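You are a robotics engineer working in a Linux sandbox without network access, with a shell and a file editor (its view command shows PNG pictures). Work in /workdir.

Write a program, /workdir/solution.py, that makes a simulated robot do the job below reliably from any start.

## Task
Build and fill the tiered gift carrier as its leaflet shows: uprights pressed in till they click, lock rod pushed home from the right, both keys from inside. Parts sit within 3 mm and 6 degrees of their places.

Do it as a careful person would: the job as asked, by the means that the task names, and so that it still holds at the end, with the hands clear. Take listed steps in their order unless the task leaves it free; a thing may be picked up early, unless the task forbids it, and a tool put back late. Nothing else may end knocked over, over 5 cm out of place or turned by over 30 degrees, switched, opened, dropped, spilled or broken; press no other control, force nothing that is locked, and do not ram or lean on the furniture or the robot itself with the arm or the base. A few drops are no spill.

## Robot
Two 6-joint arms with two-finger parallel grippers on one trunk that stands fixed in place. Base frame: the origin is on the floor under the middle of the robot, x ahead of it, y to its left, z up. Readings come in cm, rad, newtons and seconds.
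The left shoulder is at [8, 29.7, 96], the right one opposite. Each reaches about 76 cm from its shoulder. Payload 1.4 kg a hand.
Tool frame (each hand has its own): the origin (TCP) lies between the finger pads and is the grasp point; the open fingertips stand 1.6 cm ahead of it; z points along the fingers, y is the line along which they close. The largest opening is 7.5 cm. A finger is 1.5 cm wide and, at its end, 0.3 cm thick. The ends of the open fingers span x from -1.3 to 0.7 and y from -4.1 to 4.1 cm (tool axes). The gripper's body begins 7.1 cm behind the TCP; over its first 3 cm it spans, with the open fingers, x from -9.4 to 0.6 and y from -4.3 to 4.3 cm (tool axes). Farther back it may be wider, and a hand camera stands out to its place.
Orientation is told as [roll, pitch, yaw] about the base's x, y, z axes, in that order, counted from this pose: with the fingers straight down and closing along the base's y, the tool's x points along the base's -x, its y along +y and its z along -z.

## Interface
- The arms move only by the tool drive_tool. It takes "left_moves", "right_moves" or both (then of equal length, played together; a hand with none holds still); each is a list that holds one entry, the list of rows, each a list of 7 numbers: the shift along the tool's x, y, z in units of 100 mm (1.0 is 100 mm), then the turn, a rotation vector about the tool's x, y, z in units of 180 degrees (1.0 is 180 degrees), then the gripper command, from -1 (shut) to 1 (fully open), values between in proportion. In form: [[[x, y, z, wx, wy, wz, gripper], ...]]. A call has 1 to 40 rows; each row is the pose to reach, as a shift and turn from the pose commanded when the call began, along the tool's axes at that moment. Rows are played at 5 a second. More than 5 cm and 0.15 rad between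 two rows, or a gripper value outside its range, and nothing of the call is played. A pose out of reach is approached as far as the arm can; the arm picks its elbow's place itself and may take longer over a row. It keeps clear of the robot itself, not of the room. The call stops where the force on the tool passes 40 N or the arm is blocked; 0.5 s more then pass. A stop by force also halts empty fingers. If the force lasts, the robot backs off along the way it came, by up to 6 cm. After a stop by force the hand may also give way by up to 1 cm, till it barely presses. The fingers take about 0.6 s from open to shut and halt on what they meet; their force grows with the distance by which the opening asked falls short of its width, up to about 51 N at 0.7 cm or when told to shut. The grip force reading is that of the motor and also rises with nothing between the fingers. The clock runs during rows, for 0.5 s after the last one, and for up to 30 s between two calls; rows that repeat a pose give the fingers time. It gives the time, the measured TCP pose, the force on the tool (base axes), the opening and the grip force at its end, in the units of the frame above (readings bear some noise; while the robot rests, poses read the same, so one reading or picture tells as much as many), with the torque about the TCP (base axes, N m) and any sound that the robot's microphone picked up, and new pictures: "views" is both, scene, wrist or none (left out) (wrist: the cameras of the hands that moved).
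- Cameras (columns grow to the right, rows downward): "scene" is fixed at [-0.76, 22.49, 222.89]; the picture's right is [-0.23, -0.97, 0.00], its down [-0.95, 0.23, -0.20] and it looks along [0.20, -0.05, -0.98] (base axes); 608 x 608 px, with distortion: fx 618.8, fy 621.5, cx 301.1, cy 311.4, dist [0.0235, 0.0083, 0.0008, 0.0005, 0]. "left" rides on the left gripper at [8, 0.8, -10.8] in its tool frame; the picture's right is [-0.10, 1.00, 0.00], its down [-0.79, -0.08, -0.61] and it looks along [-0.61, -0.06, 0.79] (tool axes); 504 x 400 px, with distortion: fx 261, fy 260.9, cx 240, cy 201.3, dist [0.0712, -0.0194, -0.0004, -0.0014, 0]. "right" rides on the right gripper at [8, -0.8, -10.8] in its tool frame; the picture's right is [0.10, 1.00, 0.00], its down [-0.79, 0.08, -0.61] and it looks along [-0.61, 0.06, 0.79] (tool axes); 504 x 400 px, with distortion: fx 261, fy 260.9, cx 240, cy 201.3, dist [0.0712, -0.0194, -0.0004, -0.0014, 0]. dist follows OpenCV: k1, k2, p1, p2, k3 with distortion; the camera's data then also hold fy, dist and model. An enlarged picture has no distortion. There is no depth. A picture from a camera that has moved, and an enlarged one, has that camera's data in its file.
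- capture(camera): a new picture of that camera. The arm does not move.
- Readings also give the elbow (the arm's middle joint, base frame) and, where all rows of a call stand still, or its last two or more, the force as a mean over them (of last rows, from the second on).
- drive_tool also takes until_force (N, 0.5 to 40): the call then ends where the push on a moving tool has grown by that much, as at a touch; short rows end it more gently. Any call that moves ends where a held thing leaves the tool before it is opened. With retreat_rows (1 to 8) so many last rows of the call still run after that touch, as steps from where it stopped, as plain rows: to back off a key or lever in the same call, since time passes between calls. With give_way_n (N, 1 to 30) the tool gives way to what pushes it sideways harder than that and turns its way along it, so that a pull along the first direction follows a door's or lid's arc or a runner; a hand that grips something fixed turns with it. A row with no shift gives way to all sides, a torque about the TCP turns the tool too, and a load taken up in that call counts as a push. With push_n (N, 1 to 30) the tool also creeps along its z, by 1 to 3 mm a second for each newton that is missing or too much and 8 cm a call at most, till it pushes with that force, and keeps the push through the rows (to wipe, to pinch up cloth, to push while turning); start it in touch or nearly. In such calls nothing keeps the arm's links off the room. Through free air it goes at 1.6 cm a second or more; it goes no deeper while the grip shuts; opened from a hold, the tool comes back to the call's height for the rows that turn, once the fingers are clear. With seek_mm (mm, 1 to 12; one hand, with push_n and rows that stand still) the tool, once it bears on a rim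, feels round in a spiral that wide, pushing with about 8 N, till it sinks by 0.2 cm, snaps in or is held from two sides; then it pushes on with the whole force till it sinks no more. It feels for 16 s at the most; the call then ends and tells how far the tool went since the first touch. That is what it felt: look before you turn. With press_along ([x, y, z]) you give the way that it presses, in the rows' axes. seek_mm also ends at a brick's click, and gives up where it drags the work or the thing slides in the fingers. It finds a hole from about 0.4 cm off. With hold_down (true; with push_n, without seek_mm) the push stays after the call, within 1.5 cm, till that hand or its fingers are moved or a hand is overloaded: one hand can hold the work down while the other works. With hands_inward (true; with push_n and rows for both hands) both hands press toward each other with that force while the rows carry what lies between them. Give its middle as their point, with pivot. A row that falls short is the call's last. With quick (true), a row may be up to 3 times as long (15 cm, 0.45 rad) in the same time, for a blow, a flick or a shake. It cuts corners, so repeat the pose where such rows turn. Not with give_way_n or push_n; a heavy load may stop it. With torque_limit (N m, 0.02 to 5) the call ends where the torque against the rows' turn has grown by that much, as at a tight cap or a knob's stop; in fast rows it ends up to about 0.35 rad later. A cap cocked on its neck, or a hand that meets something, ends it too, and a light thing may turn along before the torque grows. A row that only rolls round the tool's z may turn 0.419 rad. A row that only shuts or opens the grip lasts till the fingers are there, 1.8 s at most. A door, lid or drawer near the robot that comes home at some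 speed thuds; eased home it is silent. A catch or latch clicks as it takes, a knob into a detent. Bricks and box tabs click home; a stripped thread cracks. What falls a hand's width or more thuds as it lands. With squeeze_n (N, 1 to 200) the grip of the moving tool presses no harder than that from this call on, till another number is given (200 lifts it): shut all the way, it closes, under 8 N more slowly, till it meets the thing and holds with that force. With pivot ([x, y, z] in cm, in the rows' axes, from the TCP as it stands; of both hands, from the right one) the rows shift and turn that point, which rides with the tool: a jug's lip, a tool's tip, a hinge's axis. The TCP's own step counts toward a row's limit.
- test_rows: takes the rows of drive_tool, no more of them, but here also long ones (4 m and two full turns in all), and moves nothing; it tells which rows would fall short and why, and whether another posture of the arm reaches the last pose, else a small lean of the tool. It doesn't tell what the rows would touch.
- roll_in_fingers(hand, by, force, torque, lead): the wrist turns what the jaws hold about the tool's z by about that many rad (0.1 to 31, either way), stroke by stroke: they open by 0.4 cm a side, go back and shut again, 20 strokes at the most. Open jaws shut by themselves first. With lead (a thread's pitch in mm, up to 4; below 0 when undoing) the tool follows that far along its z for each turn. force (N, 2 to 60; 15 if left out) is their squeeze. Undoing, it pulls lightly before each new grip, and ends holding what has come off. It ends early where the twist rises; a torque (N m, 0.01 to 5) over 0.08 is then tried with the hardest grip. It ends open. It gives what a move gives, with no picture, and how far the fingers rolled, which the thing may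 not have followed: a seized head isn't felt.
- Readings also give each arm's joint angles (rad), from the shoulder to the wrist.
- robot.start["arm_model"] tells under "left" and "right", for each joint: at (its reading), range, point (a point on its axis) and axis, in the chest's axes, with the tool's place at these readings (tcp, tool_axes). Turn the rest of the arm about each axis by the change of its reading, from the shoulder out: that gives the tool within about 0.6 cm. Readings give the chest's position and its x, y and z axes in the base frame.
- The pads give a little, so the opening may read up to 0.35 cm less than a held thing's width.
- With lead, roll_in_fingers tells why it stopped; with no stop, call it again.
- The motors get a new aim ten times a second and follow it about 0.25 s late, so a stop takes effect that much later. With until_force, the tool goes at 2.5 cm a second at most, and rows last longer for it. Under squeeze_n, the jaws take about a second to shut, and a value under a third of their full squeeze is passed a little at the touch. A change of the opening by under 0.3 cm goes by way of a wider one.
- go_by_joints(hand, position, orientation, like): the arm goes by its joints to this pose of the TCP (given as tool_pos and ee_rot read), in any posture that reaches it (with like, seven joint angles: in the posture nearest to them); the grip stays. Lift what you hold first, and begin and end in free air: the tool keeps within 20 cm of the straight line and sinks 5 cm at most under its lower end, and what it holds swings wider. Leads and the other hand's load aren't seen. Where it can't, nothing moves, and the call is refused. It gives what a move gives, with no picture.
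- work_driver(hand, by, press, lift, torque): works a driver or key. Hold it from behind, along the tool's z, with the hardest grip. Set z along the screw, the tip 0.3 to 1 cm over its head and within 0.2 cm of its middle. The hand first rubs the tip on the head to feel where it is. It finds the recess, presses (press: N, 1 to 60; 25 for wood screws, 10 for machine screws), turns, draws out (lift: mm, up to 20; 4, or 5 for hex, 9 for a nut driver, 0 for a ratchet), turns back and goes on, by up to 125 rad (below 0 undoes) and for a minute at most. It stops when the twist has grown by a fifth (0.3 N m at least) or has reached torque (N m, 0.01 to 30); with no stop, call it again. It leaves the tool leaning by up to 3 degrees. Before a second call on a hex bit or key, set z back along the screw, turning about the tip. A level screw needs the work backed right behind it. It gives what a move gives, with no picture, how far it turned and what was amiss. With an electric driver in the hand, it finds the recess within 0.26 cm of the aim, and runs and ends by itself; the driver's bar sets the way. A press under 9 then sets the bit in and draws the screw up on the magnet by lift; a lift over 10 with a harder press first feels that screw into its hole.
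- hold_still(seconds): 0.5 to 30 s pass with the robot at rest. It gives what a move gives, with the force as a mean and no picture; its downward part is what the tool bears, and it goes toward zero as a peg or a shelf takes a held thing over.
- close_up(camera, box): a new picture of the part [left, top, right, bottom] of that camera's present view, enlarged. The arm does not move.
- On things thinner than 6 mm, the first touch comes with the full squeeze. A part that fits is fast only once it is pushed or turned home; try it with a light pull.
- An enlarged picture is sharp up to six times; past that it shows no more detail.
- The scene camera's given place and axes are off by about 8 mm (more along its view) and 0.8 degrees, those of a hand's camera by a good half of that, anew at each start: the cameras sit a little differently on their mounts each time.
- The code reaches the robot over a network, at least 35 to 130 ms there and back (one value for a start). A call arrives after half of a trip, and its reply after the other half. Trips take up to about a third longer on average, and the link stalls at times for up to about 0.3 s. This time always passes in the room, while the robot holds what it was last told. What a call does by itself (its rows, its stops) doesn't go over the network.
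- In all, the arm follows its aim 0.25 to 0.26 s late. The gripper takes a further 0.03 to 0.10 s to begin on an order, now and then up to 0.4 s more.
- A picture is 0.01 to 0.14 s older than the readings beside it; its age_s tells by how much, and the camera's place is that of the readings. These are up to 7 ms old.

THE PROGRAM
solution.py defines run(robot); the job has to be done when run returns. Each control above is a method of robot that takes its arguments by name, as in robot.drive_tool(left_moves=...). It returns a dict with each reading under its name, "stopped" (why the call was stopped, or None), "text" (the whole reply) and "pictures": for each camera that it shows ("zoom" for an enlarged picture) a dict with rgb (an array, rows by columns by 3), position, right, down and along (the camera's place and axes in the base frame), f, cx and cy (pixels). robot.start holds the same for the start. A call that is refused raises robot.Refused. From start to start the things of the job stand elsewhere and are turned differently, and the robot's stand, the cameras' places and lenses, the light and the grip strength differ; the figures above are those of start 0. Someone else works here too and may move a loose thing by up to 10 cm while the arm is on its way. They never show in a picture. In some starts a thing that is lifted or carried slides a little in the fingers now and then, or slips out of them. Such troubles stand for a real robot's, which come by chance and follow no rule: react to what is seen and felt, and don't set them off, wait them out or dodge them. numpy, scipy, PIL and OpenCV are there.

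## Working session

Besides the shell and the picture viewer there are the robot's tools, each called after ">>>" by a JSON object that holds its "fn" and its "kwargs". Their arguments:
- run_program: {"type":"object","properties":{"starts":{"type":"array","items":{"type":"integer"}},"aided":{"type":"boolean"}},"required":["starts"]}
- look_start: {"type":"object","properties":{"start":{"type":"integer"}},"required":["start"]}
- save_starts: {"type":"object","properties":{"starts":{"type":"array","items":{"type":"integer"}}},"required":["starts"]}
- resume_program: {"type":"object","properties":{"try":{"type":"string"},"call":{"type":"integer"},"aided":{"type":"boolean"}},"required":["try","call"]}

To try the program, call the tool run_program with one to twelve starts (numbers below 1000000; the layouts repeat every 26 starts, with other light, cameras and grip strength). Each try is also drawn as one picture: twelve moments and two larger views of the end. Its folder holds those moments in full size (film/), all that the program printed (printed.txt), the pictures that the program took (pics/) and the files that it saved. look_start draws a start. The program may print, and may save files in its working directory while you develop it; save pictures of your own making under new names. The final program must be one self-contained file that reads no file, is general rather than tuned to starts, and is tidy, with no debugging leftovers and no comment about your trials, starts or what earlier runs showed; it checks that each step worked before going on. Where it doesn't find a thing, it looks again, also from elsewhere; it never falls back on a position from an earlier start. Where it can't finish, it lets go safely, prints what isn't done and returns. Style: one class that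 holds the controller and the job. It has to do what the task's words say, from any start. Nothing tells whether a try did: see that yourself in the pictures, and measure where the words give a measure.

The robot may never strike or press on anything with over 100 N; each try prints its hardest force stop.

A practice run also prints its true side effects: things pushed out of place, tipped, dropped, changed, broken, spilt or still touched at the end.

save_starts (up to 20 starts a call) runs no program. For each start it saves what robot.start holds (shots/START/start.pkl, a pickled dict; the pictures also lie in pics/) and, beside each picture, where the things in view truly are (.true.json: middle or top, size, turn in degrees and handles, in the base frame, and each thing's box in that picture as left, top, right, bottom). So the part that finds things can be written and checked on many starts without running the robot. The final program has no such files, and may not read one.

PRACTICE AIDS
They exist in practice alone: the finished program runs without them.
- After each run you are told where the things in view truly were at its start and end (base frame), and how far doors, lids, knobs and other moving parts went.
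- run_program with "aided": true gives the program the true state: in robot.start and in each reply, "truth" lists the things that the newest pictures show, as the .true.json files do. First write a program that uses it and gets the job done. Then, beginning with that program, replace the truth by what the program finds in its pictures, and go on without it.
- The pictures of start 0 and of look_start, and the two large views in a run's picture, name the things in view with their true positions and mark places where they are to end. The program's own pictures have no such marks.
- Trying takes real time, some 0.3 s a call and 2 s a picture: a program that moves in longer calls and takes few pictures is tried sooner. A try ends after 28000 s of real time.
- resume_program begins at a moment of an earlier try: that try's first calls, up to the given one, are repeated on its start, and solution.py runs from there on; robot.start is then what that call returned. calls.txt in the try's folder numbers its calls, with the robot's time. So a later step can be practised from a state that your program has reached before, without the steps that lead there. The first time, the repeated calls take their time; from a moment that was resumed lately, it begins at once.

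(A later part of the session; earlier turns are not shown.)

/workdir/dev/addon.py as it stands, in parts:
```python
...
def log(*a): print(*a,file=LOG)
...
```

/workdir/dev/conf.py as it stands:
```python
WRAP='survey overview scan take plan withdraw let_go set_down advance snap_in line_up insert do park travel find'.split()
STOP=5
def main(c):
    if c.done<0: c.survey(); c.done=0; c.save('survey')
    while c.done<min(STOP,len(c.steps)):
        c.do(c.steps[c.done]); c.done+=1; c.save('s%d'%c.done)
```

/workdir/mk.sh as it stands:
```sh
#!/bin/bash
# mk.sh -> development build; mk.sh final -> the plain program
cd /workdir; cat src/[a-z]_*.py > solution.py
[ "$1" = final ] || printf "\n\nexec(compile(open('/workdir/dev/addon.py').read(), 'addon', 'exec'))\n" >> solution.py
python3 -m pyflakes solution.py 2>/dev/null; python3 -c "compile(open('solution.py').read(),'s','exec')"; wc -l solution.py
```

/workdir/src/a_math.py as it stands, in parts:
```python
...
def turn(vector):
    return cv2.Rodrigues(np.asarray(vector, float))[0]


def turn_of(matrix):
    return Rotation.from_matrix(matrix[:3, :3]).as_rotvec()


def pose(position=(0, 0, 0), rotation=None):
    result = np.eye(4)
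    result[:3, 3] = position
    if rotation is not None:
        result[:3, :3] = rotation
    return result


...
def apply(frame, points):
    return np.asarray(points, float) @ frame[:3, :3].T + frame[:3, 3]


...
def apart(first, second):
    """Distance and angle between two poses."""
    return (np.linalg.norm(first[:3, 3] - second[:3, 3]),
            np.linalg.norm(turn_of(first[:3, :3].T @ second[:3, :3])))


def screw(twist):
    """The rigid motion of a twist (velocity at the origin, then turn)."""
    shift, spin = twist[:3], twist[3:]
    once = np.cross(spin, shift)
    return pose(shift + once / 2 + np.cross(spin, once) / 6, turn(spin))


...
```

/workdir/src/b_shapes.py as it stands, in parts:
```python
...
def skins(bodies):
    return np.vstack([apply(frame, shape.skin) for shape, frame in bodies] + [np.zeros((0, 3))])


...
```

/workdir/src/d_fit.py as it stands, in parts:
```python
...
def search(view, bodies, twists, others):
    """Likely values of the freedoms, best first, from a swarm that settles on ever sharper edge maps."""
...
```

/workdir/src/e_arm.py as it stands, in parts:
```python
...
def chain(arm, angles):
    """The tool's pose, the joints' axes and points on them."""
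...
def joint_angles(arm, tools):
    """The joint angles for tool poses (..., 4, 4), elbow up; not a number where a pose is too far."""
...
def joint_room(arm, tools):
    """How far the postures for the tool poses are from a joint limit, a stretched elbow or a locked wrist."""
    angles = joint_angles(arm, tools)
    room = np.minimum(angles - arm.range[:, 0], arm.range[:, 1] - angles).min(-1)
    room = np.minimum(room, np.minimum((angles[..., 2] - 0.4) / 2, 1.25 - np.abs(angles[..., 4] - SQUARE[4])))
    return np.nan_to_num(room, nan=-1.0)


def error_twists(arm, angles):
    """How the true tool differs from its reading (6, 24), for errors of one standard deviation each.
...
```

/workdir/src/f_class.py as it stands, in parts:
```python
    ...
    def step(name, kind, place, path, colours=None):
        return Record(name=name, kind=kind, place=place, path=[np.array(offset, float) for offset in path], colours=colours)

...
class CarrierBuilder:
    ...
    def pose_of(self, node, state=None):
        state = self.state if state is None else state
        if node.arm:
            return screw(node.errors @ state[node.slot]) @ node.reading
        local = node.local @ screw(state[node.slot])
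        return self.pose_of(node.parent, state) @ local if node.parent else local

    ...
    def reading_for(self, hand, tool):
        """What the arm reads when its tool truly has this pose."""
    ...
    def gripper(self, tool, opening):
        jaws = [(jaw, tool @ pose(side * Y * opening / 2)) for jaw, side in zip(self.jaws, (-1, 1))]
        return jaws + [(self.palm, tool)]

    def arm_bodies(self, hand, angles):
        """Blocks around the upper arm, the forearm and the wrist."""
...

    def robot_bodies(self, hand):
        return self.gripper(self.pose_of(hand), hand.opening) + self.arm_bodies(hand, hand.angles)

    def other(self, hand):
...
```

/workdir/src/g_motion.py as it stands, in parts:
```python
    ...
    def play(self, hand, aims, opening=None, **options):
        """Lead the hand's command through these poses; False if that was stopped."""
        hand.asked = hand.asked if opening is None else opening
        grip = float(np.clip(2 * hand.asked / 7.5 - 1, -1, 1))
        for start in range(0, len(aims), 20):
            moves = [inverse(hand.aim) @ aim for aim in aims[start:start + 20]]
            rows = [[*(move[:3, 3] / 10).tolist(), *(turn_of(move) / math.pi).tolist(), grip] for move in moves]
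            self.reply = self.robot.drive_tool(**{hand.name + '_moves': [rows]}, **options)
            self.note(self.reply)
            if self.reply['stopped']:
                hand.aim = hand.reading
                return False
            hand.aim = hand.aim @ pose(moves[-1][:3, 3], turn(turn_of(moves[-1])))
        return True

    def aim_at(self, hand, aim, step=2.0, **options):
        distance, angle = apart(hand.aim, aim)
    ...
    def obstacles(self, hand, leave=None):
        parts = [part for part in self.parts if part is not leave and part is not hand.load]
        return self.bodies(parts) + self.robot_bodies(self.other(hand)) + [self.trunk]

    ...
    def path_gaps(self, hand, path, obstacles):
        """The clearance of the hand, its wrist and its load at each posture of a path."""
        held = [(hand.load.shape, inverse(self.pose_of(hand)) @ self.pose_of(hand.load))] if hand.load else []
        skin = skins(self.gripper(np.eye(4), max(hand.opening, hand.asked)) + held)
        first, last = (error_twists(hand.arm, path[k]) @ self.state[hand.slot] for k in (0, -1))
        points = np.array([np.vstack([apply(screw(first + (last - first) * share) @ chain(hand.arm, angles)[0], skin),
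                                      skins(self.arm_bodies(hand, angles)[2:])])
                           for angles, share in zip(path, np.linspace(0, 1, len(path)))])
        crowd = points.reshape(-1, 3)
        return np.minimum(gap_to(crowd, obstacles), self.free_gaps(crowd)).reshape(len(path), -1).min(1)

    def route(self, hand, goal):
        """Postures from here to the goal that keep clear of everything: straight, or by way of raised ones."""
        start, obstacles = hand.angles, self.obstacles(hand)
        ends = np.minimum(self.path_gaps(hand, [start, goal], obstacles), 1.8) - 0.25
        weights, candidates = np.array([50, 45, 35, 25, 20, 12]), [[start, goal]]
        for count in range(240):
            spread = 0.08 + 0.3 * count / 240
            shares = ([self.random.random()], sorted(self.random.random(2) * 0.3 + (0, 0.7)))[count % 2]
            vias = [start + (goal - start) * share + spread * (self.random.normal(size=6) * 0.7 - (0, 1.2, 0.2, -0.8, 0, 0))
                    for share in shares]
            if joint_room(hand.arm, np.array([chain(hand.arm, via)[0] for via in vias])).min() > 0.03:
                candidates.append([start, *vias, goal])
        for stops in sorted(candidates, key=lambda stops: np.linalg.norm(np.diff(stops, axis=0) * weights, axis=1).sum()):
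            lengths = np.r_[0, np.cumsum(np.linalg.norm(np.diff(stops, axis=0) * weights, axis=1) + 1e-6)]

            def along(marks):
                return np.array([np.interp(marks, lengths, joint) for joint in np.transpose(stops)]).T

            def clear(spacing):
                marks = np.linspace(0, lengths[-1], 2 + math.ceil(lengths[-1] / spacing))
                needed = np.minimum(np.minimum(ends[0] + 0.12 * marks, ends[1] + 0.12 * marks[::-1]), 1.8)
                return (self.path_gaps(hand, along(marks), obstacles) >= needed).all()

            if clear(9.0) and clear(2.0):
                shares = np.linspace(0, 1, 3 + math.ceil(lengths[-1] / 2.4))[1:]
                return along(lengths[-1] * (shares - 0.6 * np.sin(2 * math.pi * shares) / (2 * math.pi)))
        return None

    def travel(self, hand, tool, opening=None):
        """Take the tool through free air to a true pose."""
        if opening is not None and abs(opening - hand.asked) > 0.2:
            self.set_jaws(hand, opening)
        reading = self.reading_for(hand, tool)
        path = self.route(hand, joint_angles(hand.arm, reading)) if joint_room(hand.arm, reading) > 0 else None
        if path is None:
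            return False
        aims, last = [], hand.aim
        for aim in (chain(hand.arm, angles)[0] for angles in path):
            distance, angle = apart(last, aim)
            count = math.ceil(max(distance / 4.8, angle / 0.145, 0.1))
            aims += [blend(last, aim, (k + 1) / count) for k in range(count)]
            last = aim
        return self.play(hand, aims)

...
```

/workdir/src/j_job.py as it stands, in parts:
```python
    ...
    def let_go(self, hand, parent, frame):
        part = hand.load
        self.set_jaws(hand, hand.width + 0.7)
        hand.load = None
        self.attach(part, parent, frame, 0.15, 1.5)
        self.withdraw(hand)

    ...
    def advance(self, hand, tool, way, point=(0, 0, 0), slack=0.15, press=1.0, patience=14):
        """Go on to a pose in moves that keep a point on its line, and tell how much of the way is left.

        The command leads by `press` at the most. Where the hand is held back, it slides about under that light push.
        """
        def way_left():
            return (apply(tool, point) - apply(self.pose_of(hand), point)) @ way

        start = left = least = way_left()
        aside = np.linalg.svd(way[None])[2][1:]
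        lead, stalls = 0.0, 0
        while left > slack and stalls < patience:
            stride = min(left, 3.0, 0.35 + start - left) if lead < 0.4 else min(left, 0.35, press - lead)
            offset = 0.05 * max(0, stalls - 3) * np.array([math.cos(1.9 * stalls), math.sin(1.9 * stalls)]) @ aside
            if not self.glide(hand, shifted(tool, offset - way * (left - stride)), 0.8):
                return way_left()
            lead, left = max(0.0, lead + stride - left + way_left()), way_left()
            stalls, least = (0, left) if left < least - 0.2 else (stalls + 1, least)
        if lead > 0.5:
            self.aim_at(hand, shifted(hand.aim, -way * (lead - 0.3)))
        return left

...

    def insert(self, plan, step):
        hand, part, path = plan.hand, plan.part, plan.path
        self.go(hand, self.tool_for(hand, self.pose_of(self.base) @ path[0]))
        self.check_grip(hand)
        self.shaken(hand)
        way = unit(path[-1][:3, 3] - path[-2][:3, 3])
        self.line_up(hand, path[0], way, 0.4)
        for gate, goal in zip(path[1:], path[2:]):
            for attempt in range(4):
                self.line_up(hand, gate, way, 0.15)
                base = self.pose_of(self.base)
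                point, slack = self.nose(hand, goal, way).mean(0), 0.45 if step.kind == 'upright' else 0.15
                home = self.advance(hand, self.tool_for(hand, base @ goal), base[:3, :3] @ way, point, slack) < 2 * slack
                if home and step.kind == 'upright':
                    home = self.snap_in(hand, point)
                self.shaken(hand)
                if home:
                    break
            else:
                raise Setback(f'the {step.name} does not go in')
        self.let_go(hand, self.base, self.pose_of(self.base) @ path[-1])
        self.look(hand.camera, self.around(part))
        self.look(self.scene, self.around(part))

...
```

View /workdir/tmp/a.png

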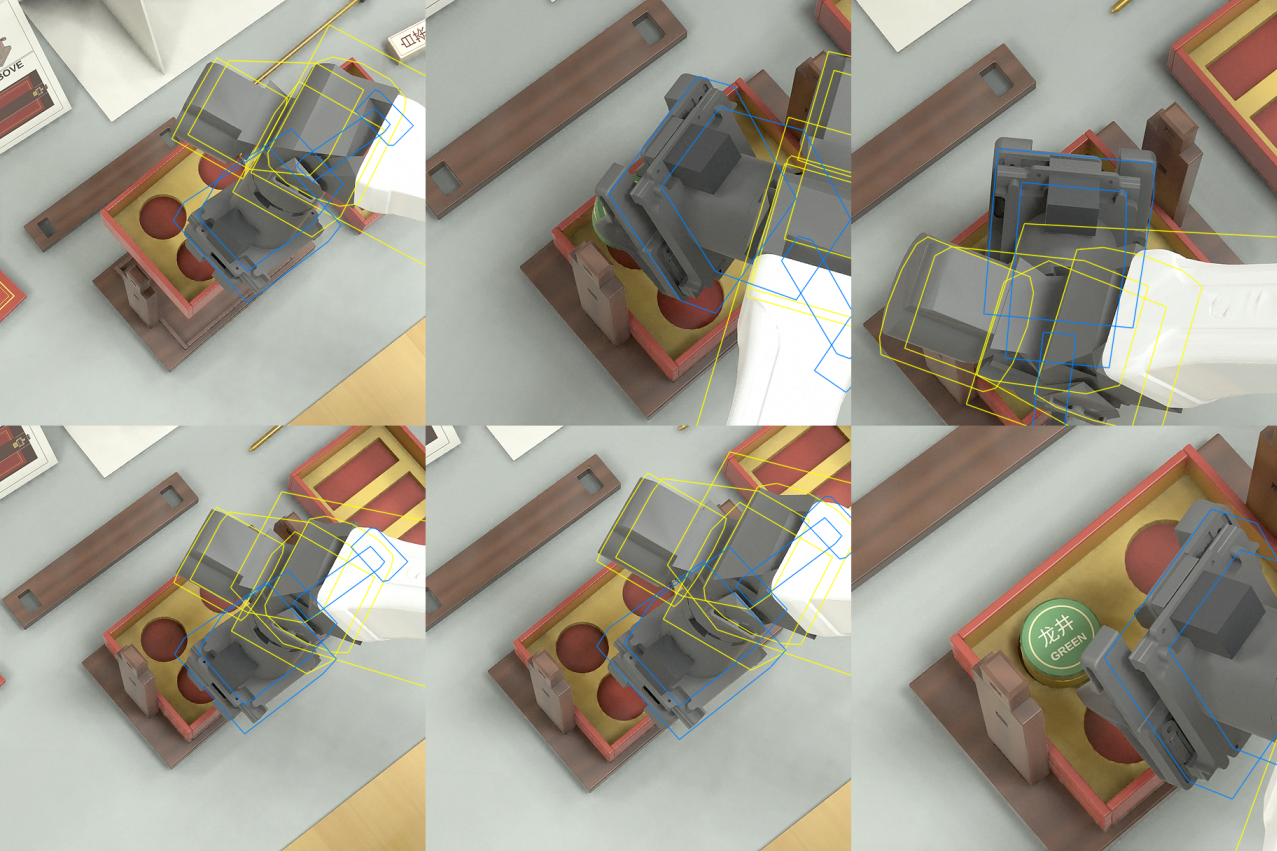

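```bash
cd /workdir; python3 - <<'EOF'
p='/workdir/src/g_motion.py'; s=open(p).read()
s=s.replace('''        first, last = (error_twists(hand.arm, path[k]) @ self.state[hand.slot] for k in (0, -1))
        points = np.array([np.vstack([apply(screw(first + (last - first) * share) @ chain(hand.arm, angles)[0], skin),
                                      skins(self.arm_bodies(hand, angles)[2:])])
                           for angles, share in zip(path, np.linspace(0, 1, len(path)))])
''','''        points = np.array([np.vstack([apply(chain(hand.arm, angles)[0], skin), skins(self.arm_bodies(hand, angles)[2:])])
                           for angles in path])
''')
s=s.replace("start, obstacles = hand.angles, self.obstacles(hand)","start, obstacles = self.posture(hand), self.obstacles(hand)")
s=s.replace('''        reading = self.reading_for(hand, tool)
        path = self.route(hand, joint_angles(hand.arm, reading)) if joint_room(hand.arm, reading) > 0 else None
        if path is None:
            return False
        aims, last = [], hand.aim
        for aim in (chain(hand.arm, angles)[0] for angles in path):
''','''        reading = self.reading_for(hand, tool)
        path = self.route(hand, joint_angles(hand.arm, tool)) if joint_room(hand.arm, np.array([tool, reading])).min() > 0 else None
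        if path is None:
            return False
        leads = np.linspace(np.nan_to_num(joint_angles(hand.arm, hand.aim) - self.posture(hand)),
                            joint_angles(hand.arm, reading) - path[-1], len(path))
        aims, last = [], hand.aim
        for aim in (chain(hand.arm, angles)[0] for angles in path + leads):
''')
s=s.replace('''            hand.aim = hand.aim @ pose(moves[-1][:3, 3], turn(turn_of(moves[-1])))
''','''            hand.aim = hand.aim @ pose(moves[-1][:3, 3], turn(turn_of(moves[-1])))
            if 'leant on' in self.reply['text']:
                return False
''')
open(p,'w').write(s)
p='/workdir/src/f_class.py'; s=open(p).read()
s=s.replace('''    def robot_bodies(self, hand):
        return self.gripper(self.pose_of(hand), hand.opening) + self.arm_bodies(hand, hand.angles)
''','''    def posture(self, hand):
        """The joint angles as they truly are."""
        angles = joint_angles(hand.arm, self.pose_of(hand))
        return angles if np.isfinite(angles).all() else hand.angles

    def robot_bodies(self, hand):
        return self.gripper(self.pose_of(hand), hand.opening) + self.arm_bodies(hand, self.posture(hand))
''')
open(p,'w').write(s)
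p='/workdir/src/j_job.py'; s=open(p).read()
s=s.replace('''            offset = 0.05 * max(0, stalls - 3) *''','''            offset = 0.04 * stalls * (stalls > 2) *''')
s=s.replace('''            lead, left = max(0.0, lead + stride - left + way_left()), way_left()
''','''            gain, left = left - way_left(), way_left()
            lead = max(0.0, lead + stride - gain) * (0.6 if gain > 0.25 else 1)
''')
s=s.replace('''        self.let_go(hand, self.base, self.pose_of(self.base) @ path[-1])
''','''        seat = path[-1] if step.kind == 'key' else self.seat(step, path[-1])
        self.let_go(hand, self.base, self.pose_of(self.base) @ seat)
''')
s=s.replace('''    def insert(''','''    def seat(self, step, frame):
        """Of the poses in which a part is in its place, the one nearest to this (in the base's frame)."""
        return min((step.place @ twin for twin in self.kinds[step.kind].twins), key=lambda place: apart(place, frame)[1])

    def insert(''')
open(p,'w').write(s)
EOF
sed -i 's/^STOP=5/STOP=16/' dev/conf.py; ./mk.sh; cat > sm <<'EOF'
#!/bin/bash
# sm run : one line a step
r=$(ls -d /workdir/runs/$1* | tail -1); python3 - $r/log.txt <<'PY'
import sys,re
out=[];adv=None
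for l in open(sys.argv[1]):
    w=l.split()
    if not w or not w[0].isdigit():
        if 'Error' in l or 'Setback' in l: out.append('\n'+l.strip()[:150])
        continue
    n=int(w[0]); t=' '.join(w[3:])
    if t.startswith('>do'): out.append('\n%d %s:'%(n,t[4:]))
    elif t.startswith('plan'): out.append('NOPLAN' if 'None' in t else re.sub(r"plan \('(.)\w+', 'cost ([\d.]+)', '(\w?)\w*', 'w', ([\d.]+).*",r"\1\2\3/w\4",t))
    elif t.startswith('>advance'): adv=n
    elif t.startswith('<advance'): out.append('a%d(%s)'%(n-adv,w[4]))
    elif t.startswith('SETBACK'):
        if not out[-1].startswith('!'): out.append('!%d %s!'%(n,t[8:]))
    elif t.startswith('DONE'): out.append('= '+t[t.index('['):].replace('0.','.')+' %ss'%w[2])
    elif t.startswith(('>push','>observe','>recover','>locate','>set_down','>overview','NOTE')): out.append(t.split()[0] if not t.startswith('NOTE') else t)
    if 'leant' in t and out[-1]!='LEANT': out.append('LEANT')
    if 'heard' in t: out.append('~'+re.search(r'heard: (\w+)',t).group(1))
    if 'stopped' in t: out.append('STOP%d'%n)
print(' '.join(out))
PY
EOF
chmod +x sm
```

```text
1489 solution.py
```

>>> {"fn": "resume_program", "kwargs": {"try": "015_start1", "call": 173, "aided": true}}

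```text
start 1: the program ran to its end; ended at 337 s after 35 calls; force stops 0; side effects: wk tin2 is still touched; wk side0 is still touched; picture: runs/016_start1/film.png
truly, at the start (base frame, cm): carrier base middle [45.4, -11.0, 75.2], turned -87.0 degrees; round-welled tray middle [43.4, 13.0, 76.2], turned -87.0 degrees; slotted tray middle [45.7, -32.9, 76.2], turned 1.0 degrees; little tea tin middle [44.9, 29.5, 75.3], turned -175.0 degrees; little tea tin middle [39.8, 39.4, 75.3], turned -145.0 degrees; little tea tin middle [32.3, 14.2, 75.3], turned -136.0 degrees; little tea tin middle [65.3, 34.8, 75.3], turned -110.0 degrees; wrapped tea finger middle [44.3, -49.9, 75.1], turned -156.0 degrees; wrapped tea finger middle [45.4, -60.3, 75.1], turned -60.0 degrees; wrapped tea finger middle [51.8, -48.3, 75.1], turned -8.0 degrees; carrier lid middle [59.1, 15.5, 75.7], turned -82.0 degrees; lock rod middle [59.7, -37.0, 74.5], turned -86.0 degrees; carrier handle bar middle [59.5, -8.3, 74.6], turned -89.0 degrees; brass handle key middle [36.8, -43.0, 74.8], turned -28.0 degrees; brass handle key middle [29.1, -47.7, 74.8], turned -33.0 degrees; carrier upright middle [31.6, -1.3, 74.6], turned -83.0 degrees
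truly, at the end (base frame, cm): carrier base middle [45.4, -10.9, 75.2], turned -86.0 degrees; round-welled tray middle [45.4, -10.8, 78.1], turned -86.0 degrees; slotted tray middle [45.7, -32.9, 76.2], turned 1.0 degrees; little tea tin middle [44.9, 29.5, 75.3], turned -175.0 degrees; little tea tin middle [39.8, 39.4, 75.3], turned -145.0 degrees; little tea tin middle [49.0, -14.6, 80.4], turned 110.0 degrees; little tea tin middle [47.8, -7.1, 78.1], turned -91.0 degrees; wrapped tea finger middle [44.3, -49.9, 75.1], turned -156.0 degrees; wrapped tea finger middle [45.4, -60.3, 75.1], turned -60.0 degrees; wrapped tea finger middle [51.8, -48.3, 75.1], turned -8.0 degrees; carrier lid middle [59.1, 15.5, 75.7], turned -82.0 degrees; lock rod middle [59.7, -37.0, 74.5], turned -86.0 degrees; carrier handle bar middle [59.5, -8.3, 74.6], turned -89.0 degrees; brass handle key middle [36.8, -43.0, 74.8], turned -28.0 degrees; brass handle key middle [29.1, -47.7, 74.8], turned -33.0 degrees; carrier upright middle [44.8, -2.2, 84.0], turned 94.0 degrees
Traceback (most recent call last):
  File "addon", line 92, in run
  File "<string>", line 6, in main
  File "addon", line 63, in method
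  File "solution.py", line 1476, in do
    return self.insert(plan, step)
           ~~~~~~~~~~~^^^^^^^^^^^^
  File "addon", line 63, in method
  File "solution.py", line 1462, in insert
    raise Setback(f'the {step.name} does not go in')
<run_path>.Setback: the back right tin does not go in
```

```bash
cd /workdir; ./sm 016
```

```text
173 back right tin: l0.92/w4.18 r0.91/w4.18 LEANT a1(2.23) LEANT a1(2.03) LEANT a1(2.05) LEANT a1(2.26) !208 the back right tin does not go in! 
raise Setback(f'the {step.name} does not go in') 
<run_path>.Setback: the back right tin does not go in
```

```bash
cd /workdir && ls && wc -l src/*
```

```text
dev
lg
mk.sh
pics
runs
shots
sm
solution.py
src
start0
tmp
   92 src/a_math.py
  117 src/b_shapes.py
  212 src/c_parts.py
  205 src/d_fit.py
   82 src/e_arm.py
   81 src/e_find.py
  162 src/f_class.py
  110 src/g_motion.py
   96 src/h_vision.py
  114 src/i_plan.py
  215 src/j_job.py
 1486 total
```

```bash
cd /workdir && cat src/a_math* src/b_shapes* src/c_parts*
```

```text
import math
from types import SimpleNamespace as Record

import cv2
import numpy as np
from scipy.spatial import ConvexHull
from scipy.spatial.transform import Rotation

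X, Y, Z = np.eye(3)
DEG = math.pi / 180
DOWN = np.diag([-1.0, 1.0, -1.0])


# ---------------------------------------------------------------- poses (4 x 4, cm)

def turn(vector):
    return cv2.Rodrigues(np.asarray(vector, float))[0]


def turn_of(matrix):
    return Rotation.from_matrix(matrix[:3, :3]).as_rotvec()


def pose(position=(0, 0, 0), rotation=None):
    result = np.eye(4)
    result[:3, 3] = position
    if rotation is not None:
        result[:3, :3] = rotation
    return result


def flat(x, y, z, yaw=0.0):
    return pose((x, y, z), turn(Z * yaw))


def yaw_of(frame):
    return math.atan2(frame[1, 0], frame[0, 0])


def inverse(frame):
    return pose(-frame[:3, :3].T @ frame[:3, 3], frame[:3, :3].T)


def apply(frame, points):
    return np.asarray(points, float) @ frame[:3, :3].T + frame[:3, 3]


def shifted(frame, shift):
    return pose(frame[:3, 3] + shift, frame[:3, :3])


def blend(first, second, share):
    swing = turn(share * turn_of(second[:3, :3] @ first[:3, :3].T))
    return pose(first[:3, 3] + share * (second[:3, 3] - first[:3, 3]), swing @ first[:3, :3])


def apart(first, second):
    """Distance and angle between two poses."""
    return (np.linalg.norm(first[:3, 3] - second[:3, 3]),
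            np.linalg.norm(turn_of(first[:3, :3].T @ second[:3, :3])))


def screw(twist):
    """The rigid motion of a twist (velocity at the origin, then turn)."""
    shift, spin = twist[:3], twist[3:]
    once = np.cross(spin, shift)
    return pose(shift + once / 2 + np.cross(spin, once) / 6, turn(spin))


def twist_of(motion):
    spin = turn_of(motion)
    once = np.cross(spin, motion[:3, 3])
    return np.r_[motion[:3, 3] - once / 2 + np.cross(spin, once) / 12, spin]


def carried(frame):
    """The matrix that takes twists in a frame's own axes into the outer ones."""
    axes = frame[:3, :3]
    return np.block([[axes, np.cross(frame[:3, 3], axes.T).T], [np.zeros((3, 3)), axes]])


def freedom(frame, shifts, turns):
    """Twists (columns) of one standard deviation along and about the axes of a frame."""
    axes, pivot = frame[:3, :3].T, frame[:3, 3]
    columns = [np.r_[axis * size, 0, 0, 0] for axis, size in zip(axes, np.broadcast_to(shifts, 3)) if size]
    columns += [np.r_[np.cross(pivot, axis), axis] * size * DEG
                for axis, size in zip(axes, np.broadcast_to(turns, 3)) if size]
    return np.array(columns).T


def unit(vector):
    return np.asarray(vector, float) / np.linalg.norm(vector)


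# ---------------------------------------------------------------- shapes: convex solids and the edges that a camera sees

def corners(low, high):
    return np.array([(x, y, z) for x in (low[0], high[0]) for y in (low[1], high[1]) for z in (low[2], high[2])], float)


def planes_of(points):
    """The faces of the convex hull as rows (normal, offset), negative inside."""
    return np.unique(np.round(ConvexHull(points).equations, 5), axis=0)


def box_edges(low, high, leave=()):
    """Edges of a box as (start, end, normal, normal, sharp), without those of the faces to leave."""
    edges = []
    for along in range(3):
        u, v = (along + 1) % 3, (along + 2) % 3
        for side_u in (-1, 1):
            for side_v in (-1, 1):
                first, second = side_u * np.eye(3)[u], side_v * np.eye(3)[v]
                if any(first @ face > 0.5 or second @ face > 0.5 for face in leave):
                    continue
                start = np.where(first + second > 0, high, low).astype(float)
                end = start.copy()
                end[along] = high[along]
                edges.append((start, end, first, second, True))
    return edges


def outline(points, normal):
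    """A closed line on a face."""
    return [(a, b, normal, normal, True) for a, b in zip(points, np.roll(points, -1, axis=0))]


def rectangle(centre, u, v, normal):
    centre = np.asarray(centre, float)
    return outline(np.array([centre - u - v, centre + u - v, centre + u + v, centre - u + v]), normal)


def ring(centre, axis, radius, sides=32):
    u = unit(np.cross(axis, Y if abs(axis[1]) < 0.9 else Z))
    angles = np.arange(sides)[:, None] * 2 * math.pi / sides
    return np.asarray(centre, float) + radius * (np.cos(angles) * u + np.sin(angles) * np.cross(axis, u))


def drum_edges(start, end, radius, rims=(True, True), end_radius=None):
    """Rims of a cylinder or cone, and its side lines, which show only where they bound it."""
    start, end = np.asarray(start, float), np.asarray(end, float)
    axis = unit(end - start)
    rays = ring((0, 0, 0), axis, 1.0)
    rings = start + radius * rays, end + (end_radius or radius) * rays
    sides = rays + np.roll(rays, -1, axis=0)
    sides /= np.linalg.norm(sides, axis=1)[:, None]
    edges = [(a, b, n, m, False) for a, b, n, m in zip(*rings, sides, np.roll(sides, 1, axis=0))]
    for points, face, wanted in zip(rings, (-axis, axis), rims):
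        if wanted:
            edges += [(a, b, face, n, True) for a, b, n in zip(points, np.roll(points, -1, axis=0), sides)]
    return edges


def drum(start, end, radius):
    axis = unit(np.subtract(end, start))
    return np.vstack([ring(start, axis, radius, 10), ring(end, axis, radius, 10)])


def skin_of(solid, spacing):
    """Points spread over the surface of a convex solid."""
    points = []
    for a, b, c in solid[ConvexHull(solid).simplices]:
        count = math.ceil(3 * max(np.linalg.norm(side) for side in (a - b, b - c, c - a)) / spacing)
        u, v = (grid.ravel() for grid in np.meshgrid(*[np.linspace(0, 1, count + 1)] * 2))
        points.append((a + u[:, None] * (b - a) + v[:, None] * (c - a))[u + v <= 1.001])
    points = np.vstack(points)
    points = points[np.argsort(-np.linalg.norm(points - solid.mean(0), axis=1))]
    return points[np.unique(np.round(points / spacing), axis=0, return_index=True)[1]]


def gap_to(points, bodies, limit=2.5):
    """For each point, a lower bound of its distance to the bodies (shape, pose), up to the limit."""
    gaps = np.full(len(points), limit)
    for shape, frame in bodies:
        offsets = points - apply(frame, shape.middle)
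        near = np.flatnonzero(np.einsum('ij,ij->i', offsets, offsets) < (shape.radius + limit) ** 2)
        if len(near):
            local = apply(inverse(frame), points[near]).T
            for planes in shape.solids:
                gaps[near] = np.minimum(gaps[near], (planes[:, :3] @ local + planes[:, 3:]).max(0))
    return gaps


def skins(bodies):
    return np.vstack([apply(frame, shape.skin) for shape, frame in bodies] + [np.zeros((0, 3))])


def gap_between(movers, bodies):
    """The clearance between two sets of bodies."""
    points, others = skins(movers), skins(bodies)
    others = others[((others > points.min(0) - 1) & (others < points.max(0) + 1)).all(1)]
    return min(gap_to(points, bodies).min(), gap_to(others, movers).min(initial=9))


def make_shape(solids, edges, spacing=0.35, grain=1.0):
    """Solids (corner lists) hide things and are kept clear of; edges are cut into sample points."""
    rows = []
    for start, end, first, second, sharp in edges:
        length = np.linalg.norm(end - start)
        count = max(1, round(length / spacing + 0.013))
        step = (end - start) / count
        rows += [np.r_[start + step * (k + 0.5), step, first, second, sharp] for k in range(count)]
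    rows = np.array(rows).reshape(-1, 13)
    hull = np.vstack(solids)
    middle = (hull.min(0) + hull.max(0)) / 2
    return Record(solids=[planes_of(solid) for solid in solids], pieces=solids, hull=hull, middle=middle,
                  skin=np.vstack([skin_of(solid, grain) for solid in solids]) if grain else hull,
                  radius=np.linalg.norm(hull - middle, axis=1).max(), points=rows[:, :3], steps=rows[:, 3:6],
                  normals=(rows[:, 6:9], rows[:, 9:12]), sharp=rows[:, 12] > 0)


G = dict(slab=1.8, rim=2.39, wall=0.45, mx=8.7, mw=0.615, ml=1.26, foot=0.62, tray=4.48, iz=1.79, wr=2.18, wx=3.6, wy=2.6,
         sp=4.6, sw=1.575, sl=4.285, siz=1.79, lid0=0.62, lid1=1.17, kx=1.39, ky=1.18, kz=3.38, kh=2.28, khw=0.5, l1=0.885, l2=1.065,
         ub=1.24, ubw=1.21, ul=14.72, ut=17.56, utw=0.99, rh=10.1, rhw=0.425, keyh=16.3, keyw=0.38,
         bw=0.665, bl=1.05, bx=8.7, khl=1.16, ksl=2.07, ksw=0.3, ks0=0.03, ks1=0.63, rr=0.29, rl=19.45, rhl=1.9, rhr=0.75,
         tr=2.09, th=2.5, tb=0.15, tr1=1.575, tr2=1.695, fl=4.17, fw=1.485, fh=2.12, fb=0.02, fx1=1.32, fy1=4.0,
         rh0=0.15, bz0=0.27,
         t0=0.3, t1=0.77, z1=-1.07, t2=2.3, z2=-4.76, xo=0.65, xi=0.6, xi2=5.16, yi0=0.0, yi2=0.19, ztip=1.57)


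def frame_solids(bottom, top):
    inner_x, inner_y = 8 - G['wall'], 6 - G['wall']
    return [corners((-8, -6, bottom), (8, -inner_y, top)), corners((-8, inner_y, bottom), (8, 6, top)),
            corners((-8, -6, bottom), (-inner_x, 6, top)), corners((inner_x, -6, bottom), (8, 6, top))]


def base_shape():
    low, high = (-10.7, -6.6, G['bz0']), (10.7, 6.6, G['slab'])
    edges = box_edges(low, high) + box_edges((-8, -6, G['slab']), (8, 6, G['rim']))
    for level in (G['slab'], G['rim']):
        edges += rectangle((0, 0, level), X * (8 - G['wall']), Y * (6 - G['wall']), Z)
    for side in (-1, 1):
        edges += rectangle((side * G['mx'], 0, G['slab']), X * G['mw'], Y * G['ml'], Z)
    return make_shape([corners(low, high)] + frame_solids(G['slab'], G['rim']), edges)


def tray_shape(hollows, level):
    edges = box_edges((-8, -6, G['foot']), (8, 6, G['tray'])) + hollows
    for height in (level, G['tray']):
        edges += rectangle((0, 0, height), X * (8 - G['wall']), Y * (6 - G['wall']), Z)
    return make_shape([corners((-7.5, -5.5, 0), (7.5, 5.5, level))] + frame_solids(G['foot'], G['tray']), edges)


def round_tray_shape():
    return tray_shape([edge for x in (-1, 1) for y in (-1, 1)
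                       for edge in outline(ring((x * G['wx'], y * G['wy'], G['iz']), Z, G['wr']), Z)], G['iz'])


def slotted_tray_shape():
    return tray_shape([edge for x in (-1, 0, 1)
                       for edge in rectangle((x * G['sp'], 0, G['siz']), X * G['sw'], Y * G['sl'], Z)], G['siz'])


def lid_shape():
    plate = (-8, -6, G['lid0']), (8, 6, G['lid1'])
    knob = (-G['kx'], -G['ky'], G['lid1']), (G['kx'], G['ky'], G['kz'])
    edges = box_edges(*plate) + box_edges(*knob)
    for inset in (G['l1'], G['l2']):
        edges += rectangle((0, 0, G['lid1']), X * (8 - inset), Y * (6 - inset), Z)
    for side in (-1, 1):
        edges += rectangle((side * G['kx'], 0, G['kh']), Y * G['khw'], Z * G['khw'], side * X)
    return make_shape([corners(*plate), corners(*knob)], edges)


def upright_shape():
    """The origin is on the lower shoulder; z runs up its length and x through its holes."""
    body = (-0.6, -1.8, 0), (0.6, 1.8, G['ul'])
    foot = (-0.6, -G['ubw'], 0.15 - G['ub']), (0.6, G['ubw'], 0)
    head = (-0.6, -G['utw'], G['ul']), (0.6, G['utw'], G['ut'] - 0.25)
    edges = box_edges(*body, leave=(Z, -Z)) + box_edges(*foot, leave=(Z, -Z)) + box_edges(*head, leave=(Z, -Z))
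    edges += rectangle((0, 0, -G['ub']), X * 0.45, Y * (G['ubw'] - 0.15), -Z)
    edges += rectangle((0, 0, G['ut']), X * 0.35, Y * (G['utw'] - 0.25), Z)
    for side in (-1, 1):
        for level, half in ((G['rh'], G['rhw']), (G['keyh'], G['keyw'])):
            edges += rectangle((side * 0.6, 0, level), Y * half, Z * half, side * X)
        for level, inner, face in ((0, G['ubw'], -Z), (G['ul'], G['utw'], Z)):
            outer = np.array([0.6, side * 1.8, level])
            edges.append((outer, outer - 1.2 * X, face, side * Y, True))
            edges += [(np.array([x, side * inner, level]), np.array([x, side * 1.8, level]), face, X * x / 0.6, True)
                      for x in (-0.6, 0.6)]
    return make_shape([corners(*body), corners(*foot), corners(*head)], edges, 0.25)


def bar_shape():
    low, high = (-10.7, -1.8, 0), (10.7, 1.8, 1.2)
    edges = box_edges(low, high)
    for side in (-1, 1):
        edges += rectangle((side * G['bx'], 0, 1.2), X * G['bw'], Y * G['bl'], Z)
    return make_shape([corners(low, high)], edges, 0.25)


def key_shape():
    """The origin is under the head's shoulder; the shank points along x."""
    head = (-G['khl'], -0.7, 0), (0, 0.7, 1.6)
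    shank = (0, -G['ksw'], G['ks0']), (G['ksl'], G['ksw'], G['ks1'])
    return make_shape([corners(*head), corners(*shank)], box_edges(*head) + box_edges(*shank, leave=(-X,)), 0.1, 0.5)


def rod_shape():
    """The origin is on the axis at the head's shoulder; the tip points along -x."""
    neck, tip, top = -X * (G['rl'] - 0.5), -X * G['rl'], X * G['rhl']
    edges = drum_edges(0 * X, neck, G['rr'], (False, False)) + drum_edges(neck, tip, G['rr'], (False, False), 0.08)
    edges += drum_edges(X * G['rh0'], top, G['rhr'])
    return make_shape([drum(0 * X, neck, G['rr'] - 0.02), drum(X * G['rh0'], top, G['rhr'] - 0.02)], edges, 0.2)


def tin_shape():
    edges = drum_edges(Z * G['tb'], Z * G['th'], G['tr'])
    edges += outline(ring(Z * 2.6, Z, G['tr1']), Z) + outline(ring(Z * 2.6, Z, G['tr2']), Z)
    return make_shape([drum(0 * Z, Z * G['th'], G['tr'] - 0.02)], edges)


def finger_shape():
    low, high = (-G['fw'], -G['fl'], G['fb']), (G['fw'], G['fl'], G['fh'])
    edges = [(*edge[:4], False) for edge in box_edges(low, high)] + rectangle(Z * 2.2, X * G['fx1'], Y * G['fy1'], Z)
    return make_shape([corners(low, high)], edges, 0.2)


def jaw_shape(side):
    """One finger of a gripper in the tool frame, with its pad at y = 0."""
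    def placed(points):
        return np.array(points, float) * (1, side, 1)

    back = placed([(G['xo'], G['t0'], G['ztip']), (G['xo'], G['t1'], G['z1']), (G['xo'], G['t2'], G['z2'])])
    slope = placed([(G['xo'], G['yi0'], G['ztip']), (-G['xi'], G['yi0'], G['ztip']), (-G['xi2'], G['yi2'], -3.6)])
    tip = placed([(G['xo'], 0.03, 1.6), (G['xo'], G['t0'] - 0.03, 1.6)])
    edges = [(a, b, X, X, True) for a, b in ((back[0], back[1]), (back[1], back[2]), (tip[0], tip[1]))]
    edges += [(a, b, -side * Y, -side * Y, True) for a, b in zip(slope, slope[1:])]
    point = [(x, y, 1.58) for x in (-0.58, 0.62) for y in (0.02, 0.28)]
    knee = [(x, y, -1.0) for x in (-2.8, 0.62) for y in (0.12, 0.72)]
    root = [(x, y, z) for x, z in ((-6.1, -4.7), (0.62, -4.7)) for y in (0.25, 2.25)]
    solids = [placed(point + knee), placed(knee + root), placed(corners((-9.4, 0.2, -6.2), (0.62, 2.6, -4.75)))]
    return make_shape(solids, edges, 0.12, 0.9)


def palm_shape():
    camera = apply(pose((8.8, 0, -12.55), turn(-Y * 37.6 * DEG)), corners((-1.15, -2.0, -1.15), (1.15, 2.0, 1.15)))
    return make_shape([corners((-9.4, -4.4, -8.8), (0.7, 4.4, -6.1)), corners((-9.3, -2.9, -14.7), (-1.5, 2.9, -8.8)),
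                       corners((-1.5, -0.9, -13.3), (8, 0.9, -12.3)), camera], [], grain=1.6)


def wrist_shape():
    """The origin is where the last two axes meet; z points to the knuckle and x to the motor that stands out ahead."""
    knuckle, motor = drum((0, -3.6, 7.4), (0, 3.6, 7.4), 3.4), drum((3.5, 0, 0), (9.4, 0, 0), 3.3)
    bracket = np.vstack([corners((0, -2.6, 5), (3.5, 2.6, 9.5)), corners((3.5, -2.6, 0), (8.5, 2.6, 3))])
    return make_shape([knuckle, motor, bracket, corners((-3.4, -3.6, -3.6), (3.5, 3.6, 3.6))], [], grain=2.0)


def all_shapes():
    return dict(base=base_shape(), round=round_tray_shape(), slotted=slotted_tray_shape(), lid=lid_shape(),
                upright=upright_shape(), bar=bar_shape(), key=key_shape(), rod=rod_shape(), tin=tin_shape(),
                finger=finger_shape(), jaw1=jaw_shape(1), jaw0=jaw_shape(-1), palm=palm_shape())


def block(low, high, grain=3.0):
    return make_shape([corners(low, high)], [], grain=grain)


# ---------------------------------------------------------------- the kinds of parts and the ways to hold them

TIP = 1.6
TILTS = np.arange(-54, 55, 6) * DEG


def resting(shape, rotation=np.eye(3)):
    """The pose of a shape that lies on the plane z = 0, its footprint centred on the origin."""
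    hull = shape.hull @ rotation.T
    return pose(np.r_[-(hull.min(0) + hull.max(0))[:2] / 2, max(0, -hull[:, 2].min())], rotation)


def grips_of(rest, holds, tilts=TILTS):
    """Tool poses in the part's frame, for holds (x, y, lowest height, heading of the jaws, width, cost) as it rests."""
    grips = []
    for x, y, floor, heading, width, cost in holds:
        for side in (0, math.pi):
            for tilt in tilts:
                axes = turn(Z * (heading + side - math.pi / 2)) @ turn(-Y * tilt) @ DOWN
                tip = np.r_[(x, y) + 0.4 * axes[:2, 2], floor + 0.65 * abs(math.sin(tilt))]
                grips.append(Record(tool=inverse(rest) @ pose(tip - TIP * axes[:, 2], axes), width=width,
                                    cost=cost + 0.5 * (tilt - 15 * DEG) ** 2))
    return grips


def leaned(tools, widths, lean):
    """Tool poses (..., 4, 4) tipped so that one jaw is lower, and raised so that it comes no lower than before."""
    axes = np.cross(Z, tools[..., :3, 1])
    swing = Rotation.from_rotvec(lean * axes.reshape(-1, 3)).as_matrix().reshape(*axes.shape, 3)
    pivots = tools[..., :3, 3] + (TIP - 0.5) * tools[..., :3, 2]
    result = tools.copy()
    result[..., :3, :3] = swing @ tools[..., :3, :3]
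    result[..., :3, 3] = pivots - (TIP - 0.5) * result[..., :3, 2]
    result[..., 2, 3] += (widths / 2 + 0.3) * abs(math.sin(lean)) - 0.5 * (1 - math.cos(lean))
    return result


def make_kind(shape, colours, holds, turns=2, rotation=np.eye(3), squeeze=200, tilts=TILTS, axis=Z, leans=()):
    rest = resting(shape, rotation)
    twins = [pose(rotation=turn(axis * 2 * math.pi * k / turns)) for k in range(turns)]
    even = turns > 1 and abs((rotation @ axis)[2]) > 0.9
    return Record(shape=shape, colours=colours, rest=rest, grips=grips_of(rest, holds, tilts), twins=twins, even=even,
                  squeeze=squeeze, leans=np.r_[0, leans, np.negative(leans)] * DEG)


def all_kinds():
    along, across = 0.0, math.pi / 2
    walls = [(x, -5.775, 2.7, across, 0.45, 0.02 * x * x) for x in (-4, -2, 0, 2, 4)]
    walls += [(7.775, y, 2.7, along, 0.45, 1.0) for y in (-3.9, 3.9)]
    return dict(
        base=make_kind(base_shape(), ['wood'], []),
        round=make_kind(round_tray_shape(), ['red', 'gold'], walls),
        slotted=make_kind(slotted_tray_shape(), ['red', 'gold'], walls),
        lid=make_kind(lid_shape(), ['red', 'gold'], [(0, 0, 1.6, across, 2.36, 0), (0, 0, 1.6, along, 2.78, 0)]),
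        bar=make_kind(bar_shape(), ['wood'], [(x, 0, 0.12, across, 3.6, 0.015 * x * x) for x in (0, 3, 6, 8, 9.5)]
                      + [(10.03, 0, 0.2, along, 1.33, 2.0)], leans=(5, 10, 15)),
        upright=make_kind(upright_shape(), ['wood'], [(x, 0, 0.12, across, 3.6, 0.02 * (x + 1.5) ** 2) for x in (-4, -1.5, 1, 3.5)],
                          rotation=turn(Y * math.pi / 2), tilts=np.r_[-48:-20:3, 21:49:3] * DEG),
        rod=make_kind(rod_shape(), ['gold', 'wood'], [(9.75, 0, 0.12, across, 1.45, 0), (7.0, 0, 0.1, across, 0.58, 1.0)], 24,
                      turn(-Y * 1.35 * DEG), axis=X, leans=(7, 14, 21, 28)),
        finger=make_kind(finger_shape(), None, [(0, y, 1.1, along, 2.97, 0.05 * y * y) for y in (0, 2)], squeeze=25),
        tin=make_kind(tin_shape(), None, [(0, 0, floor, along, 4.18, cost) for floor, cost in ((1.2, 0), (1.6, 0.4))], 24, squeeze=25),
        key=make_kind(key_shape(), ['gold'], [(-1.05, 0, 0.4, across, 1.4, 0), (-1.04, 0, 0.8, along, 1.16, 0.5)], 1, squeeze=25))
```

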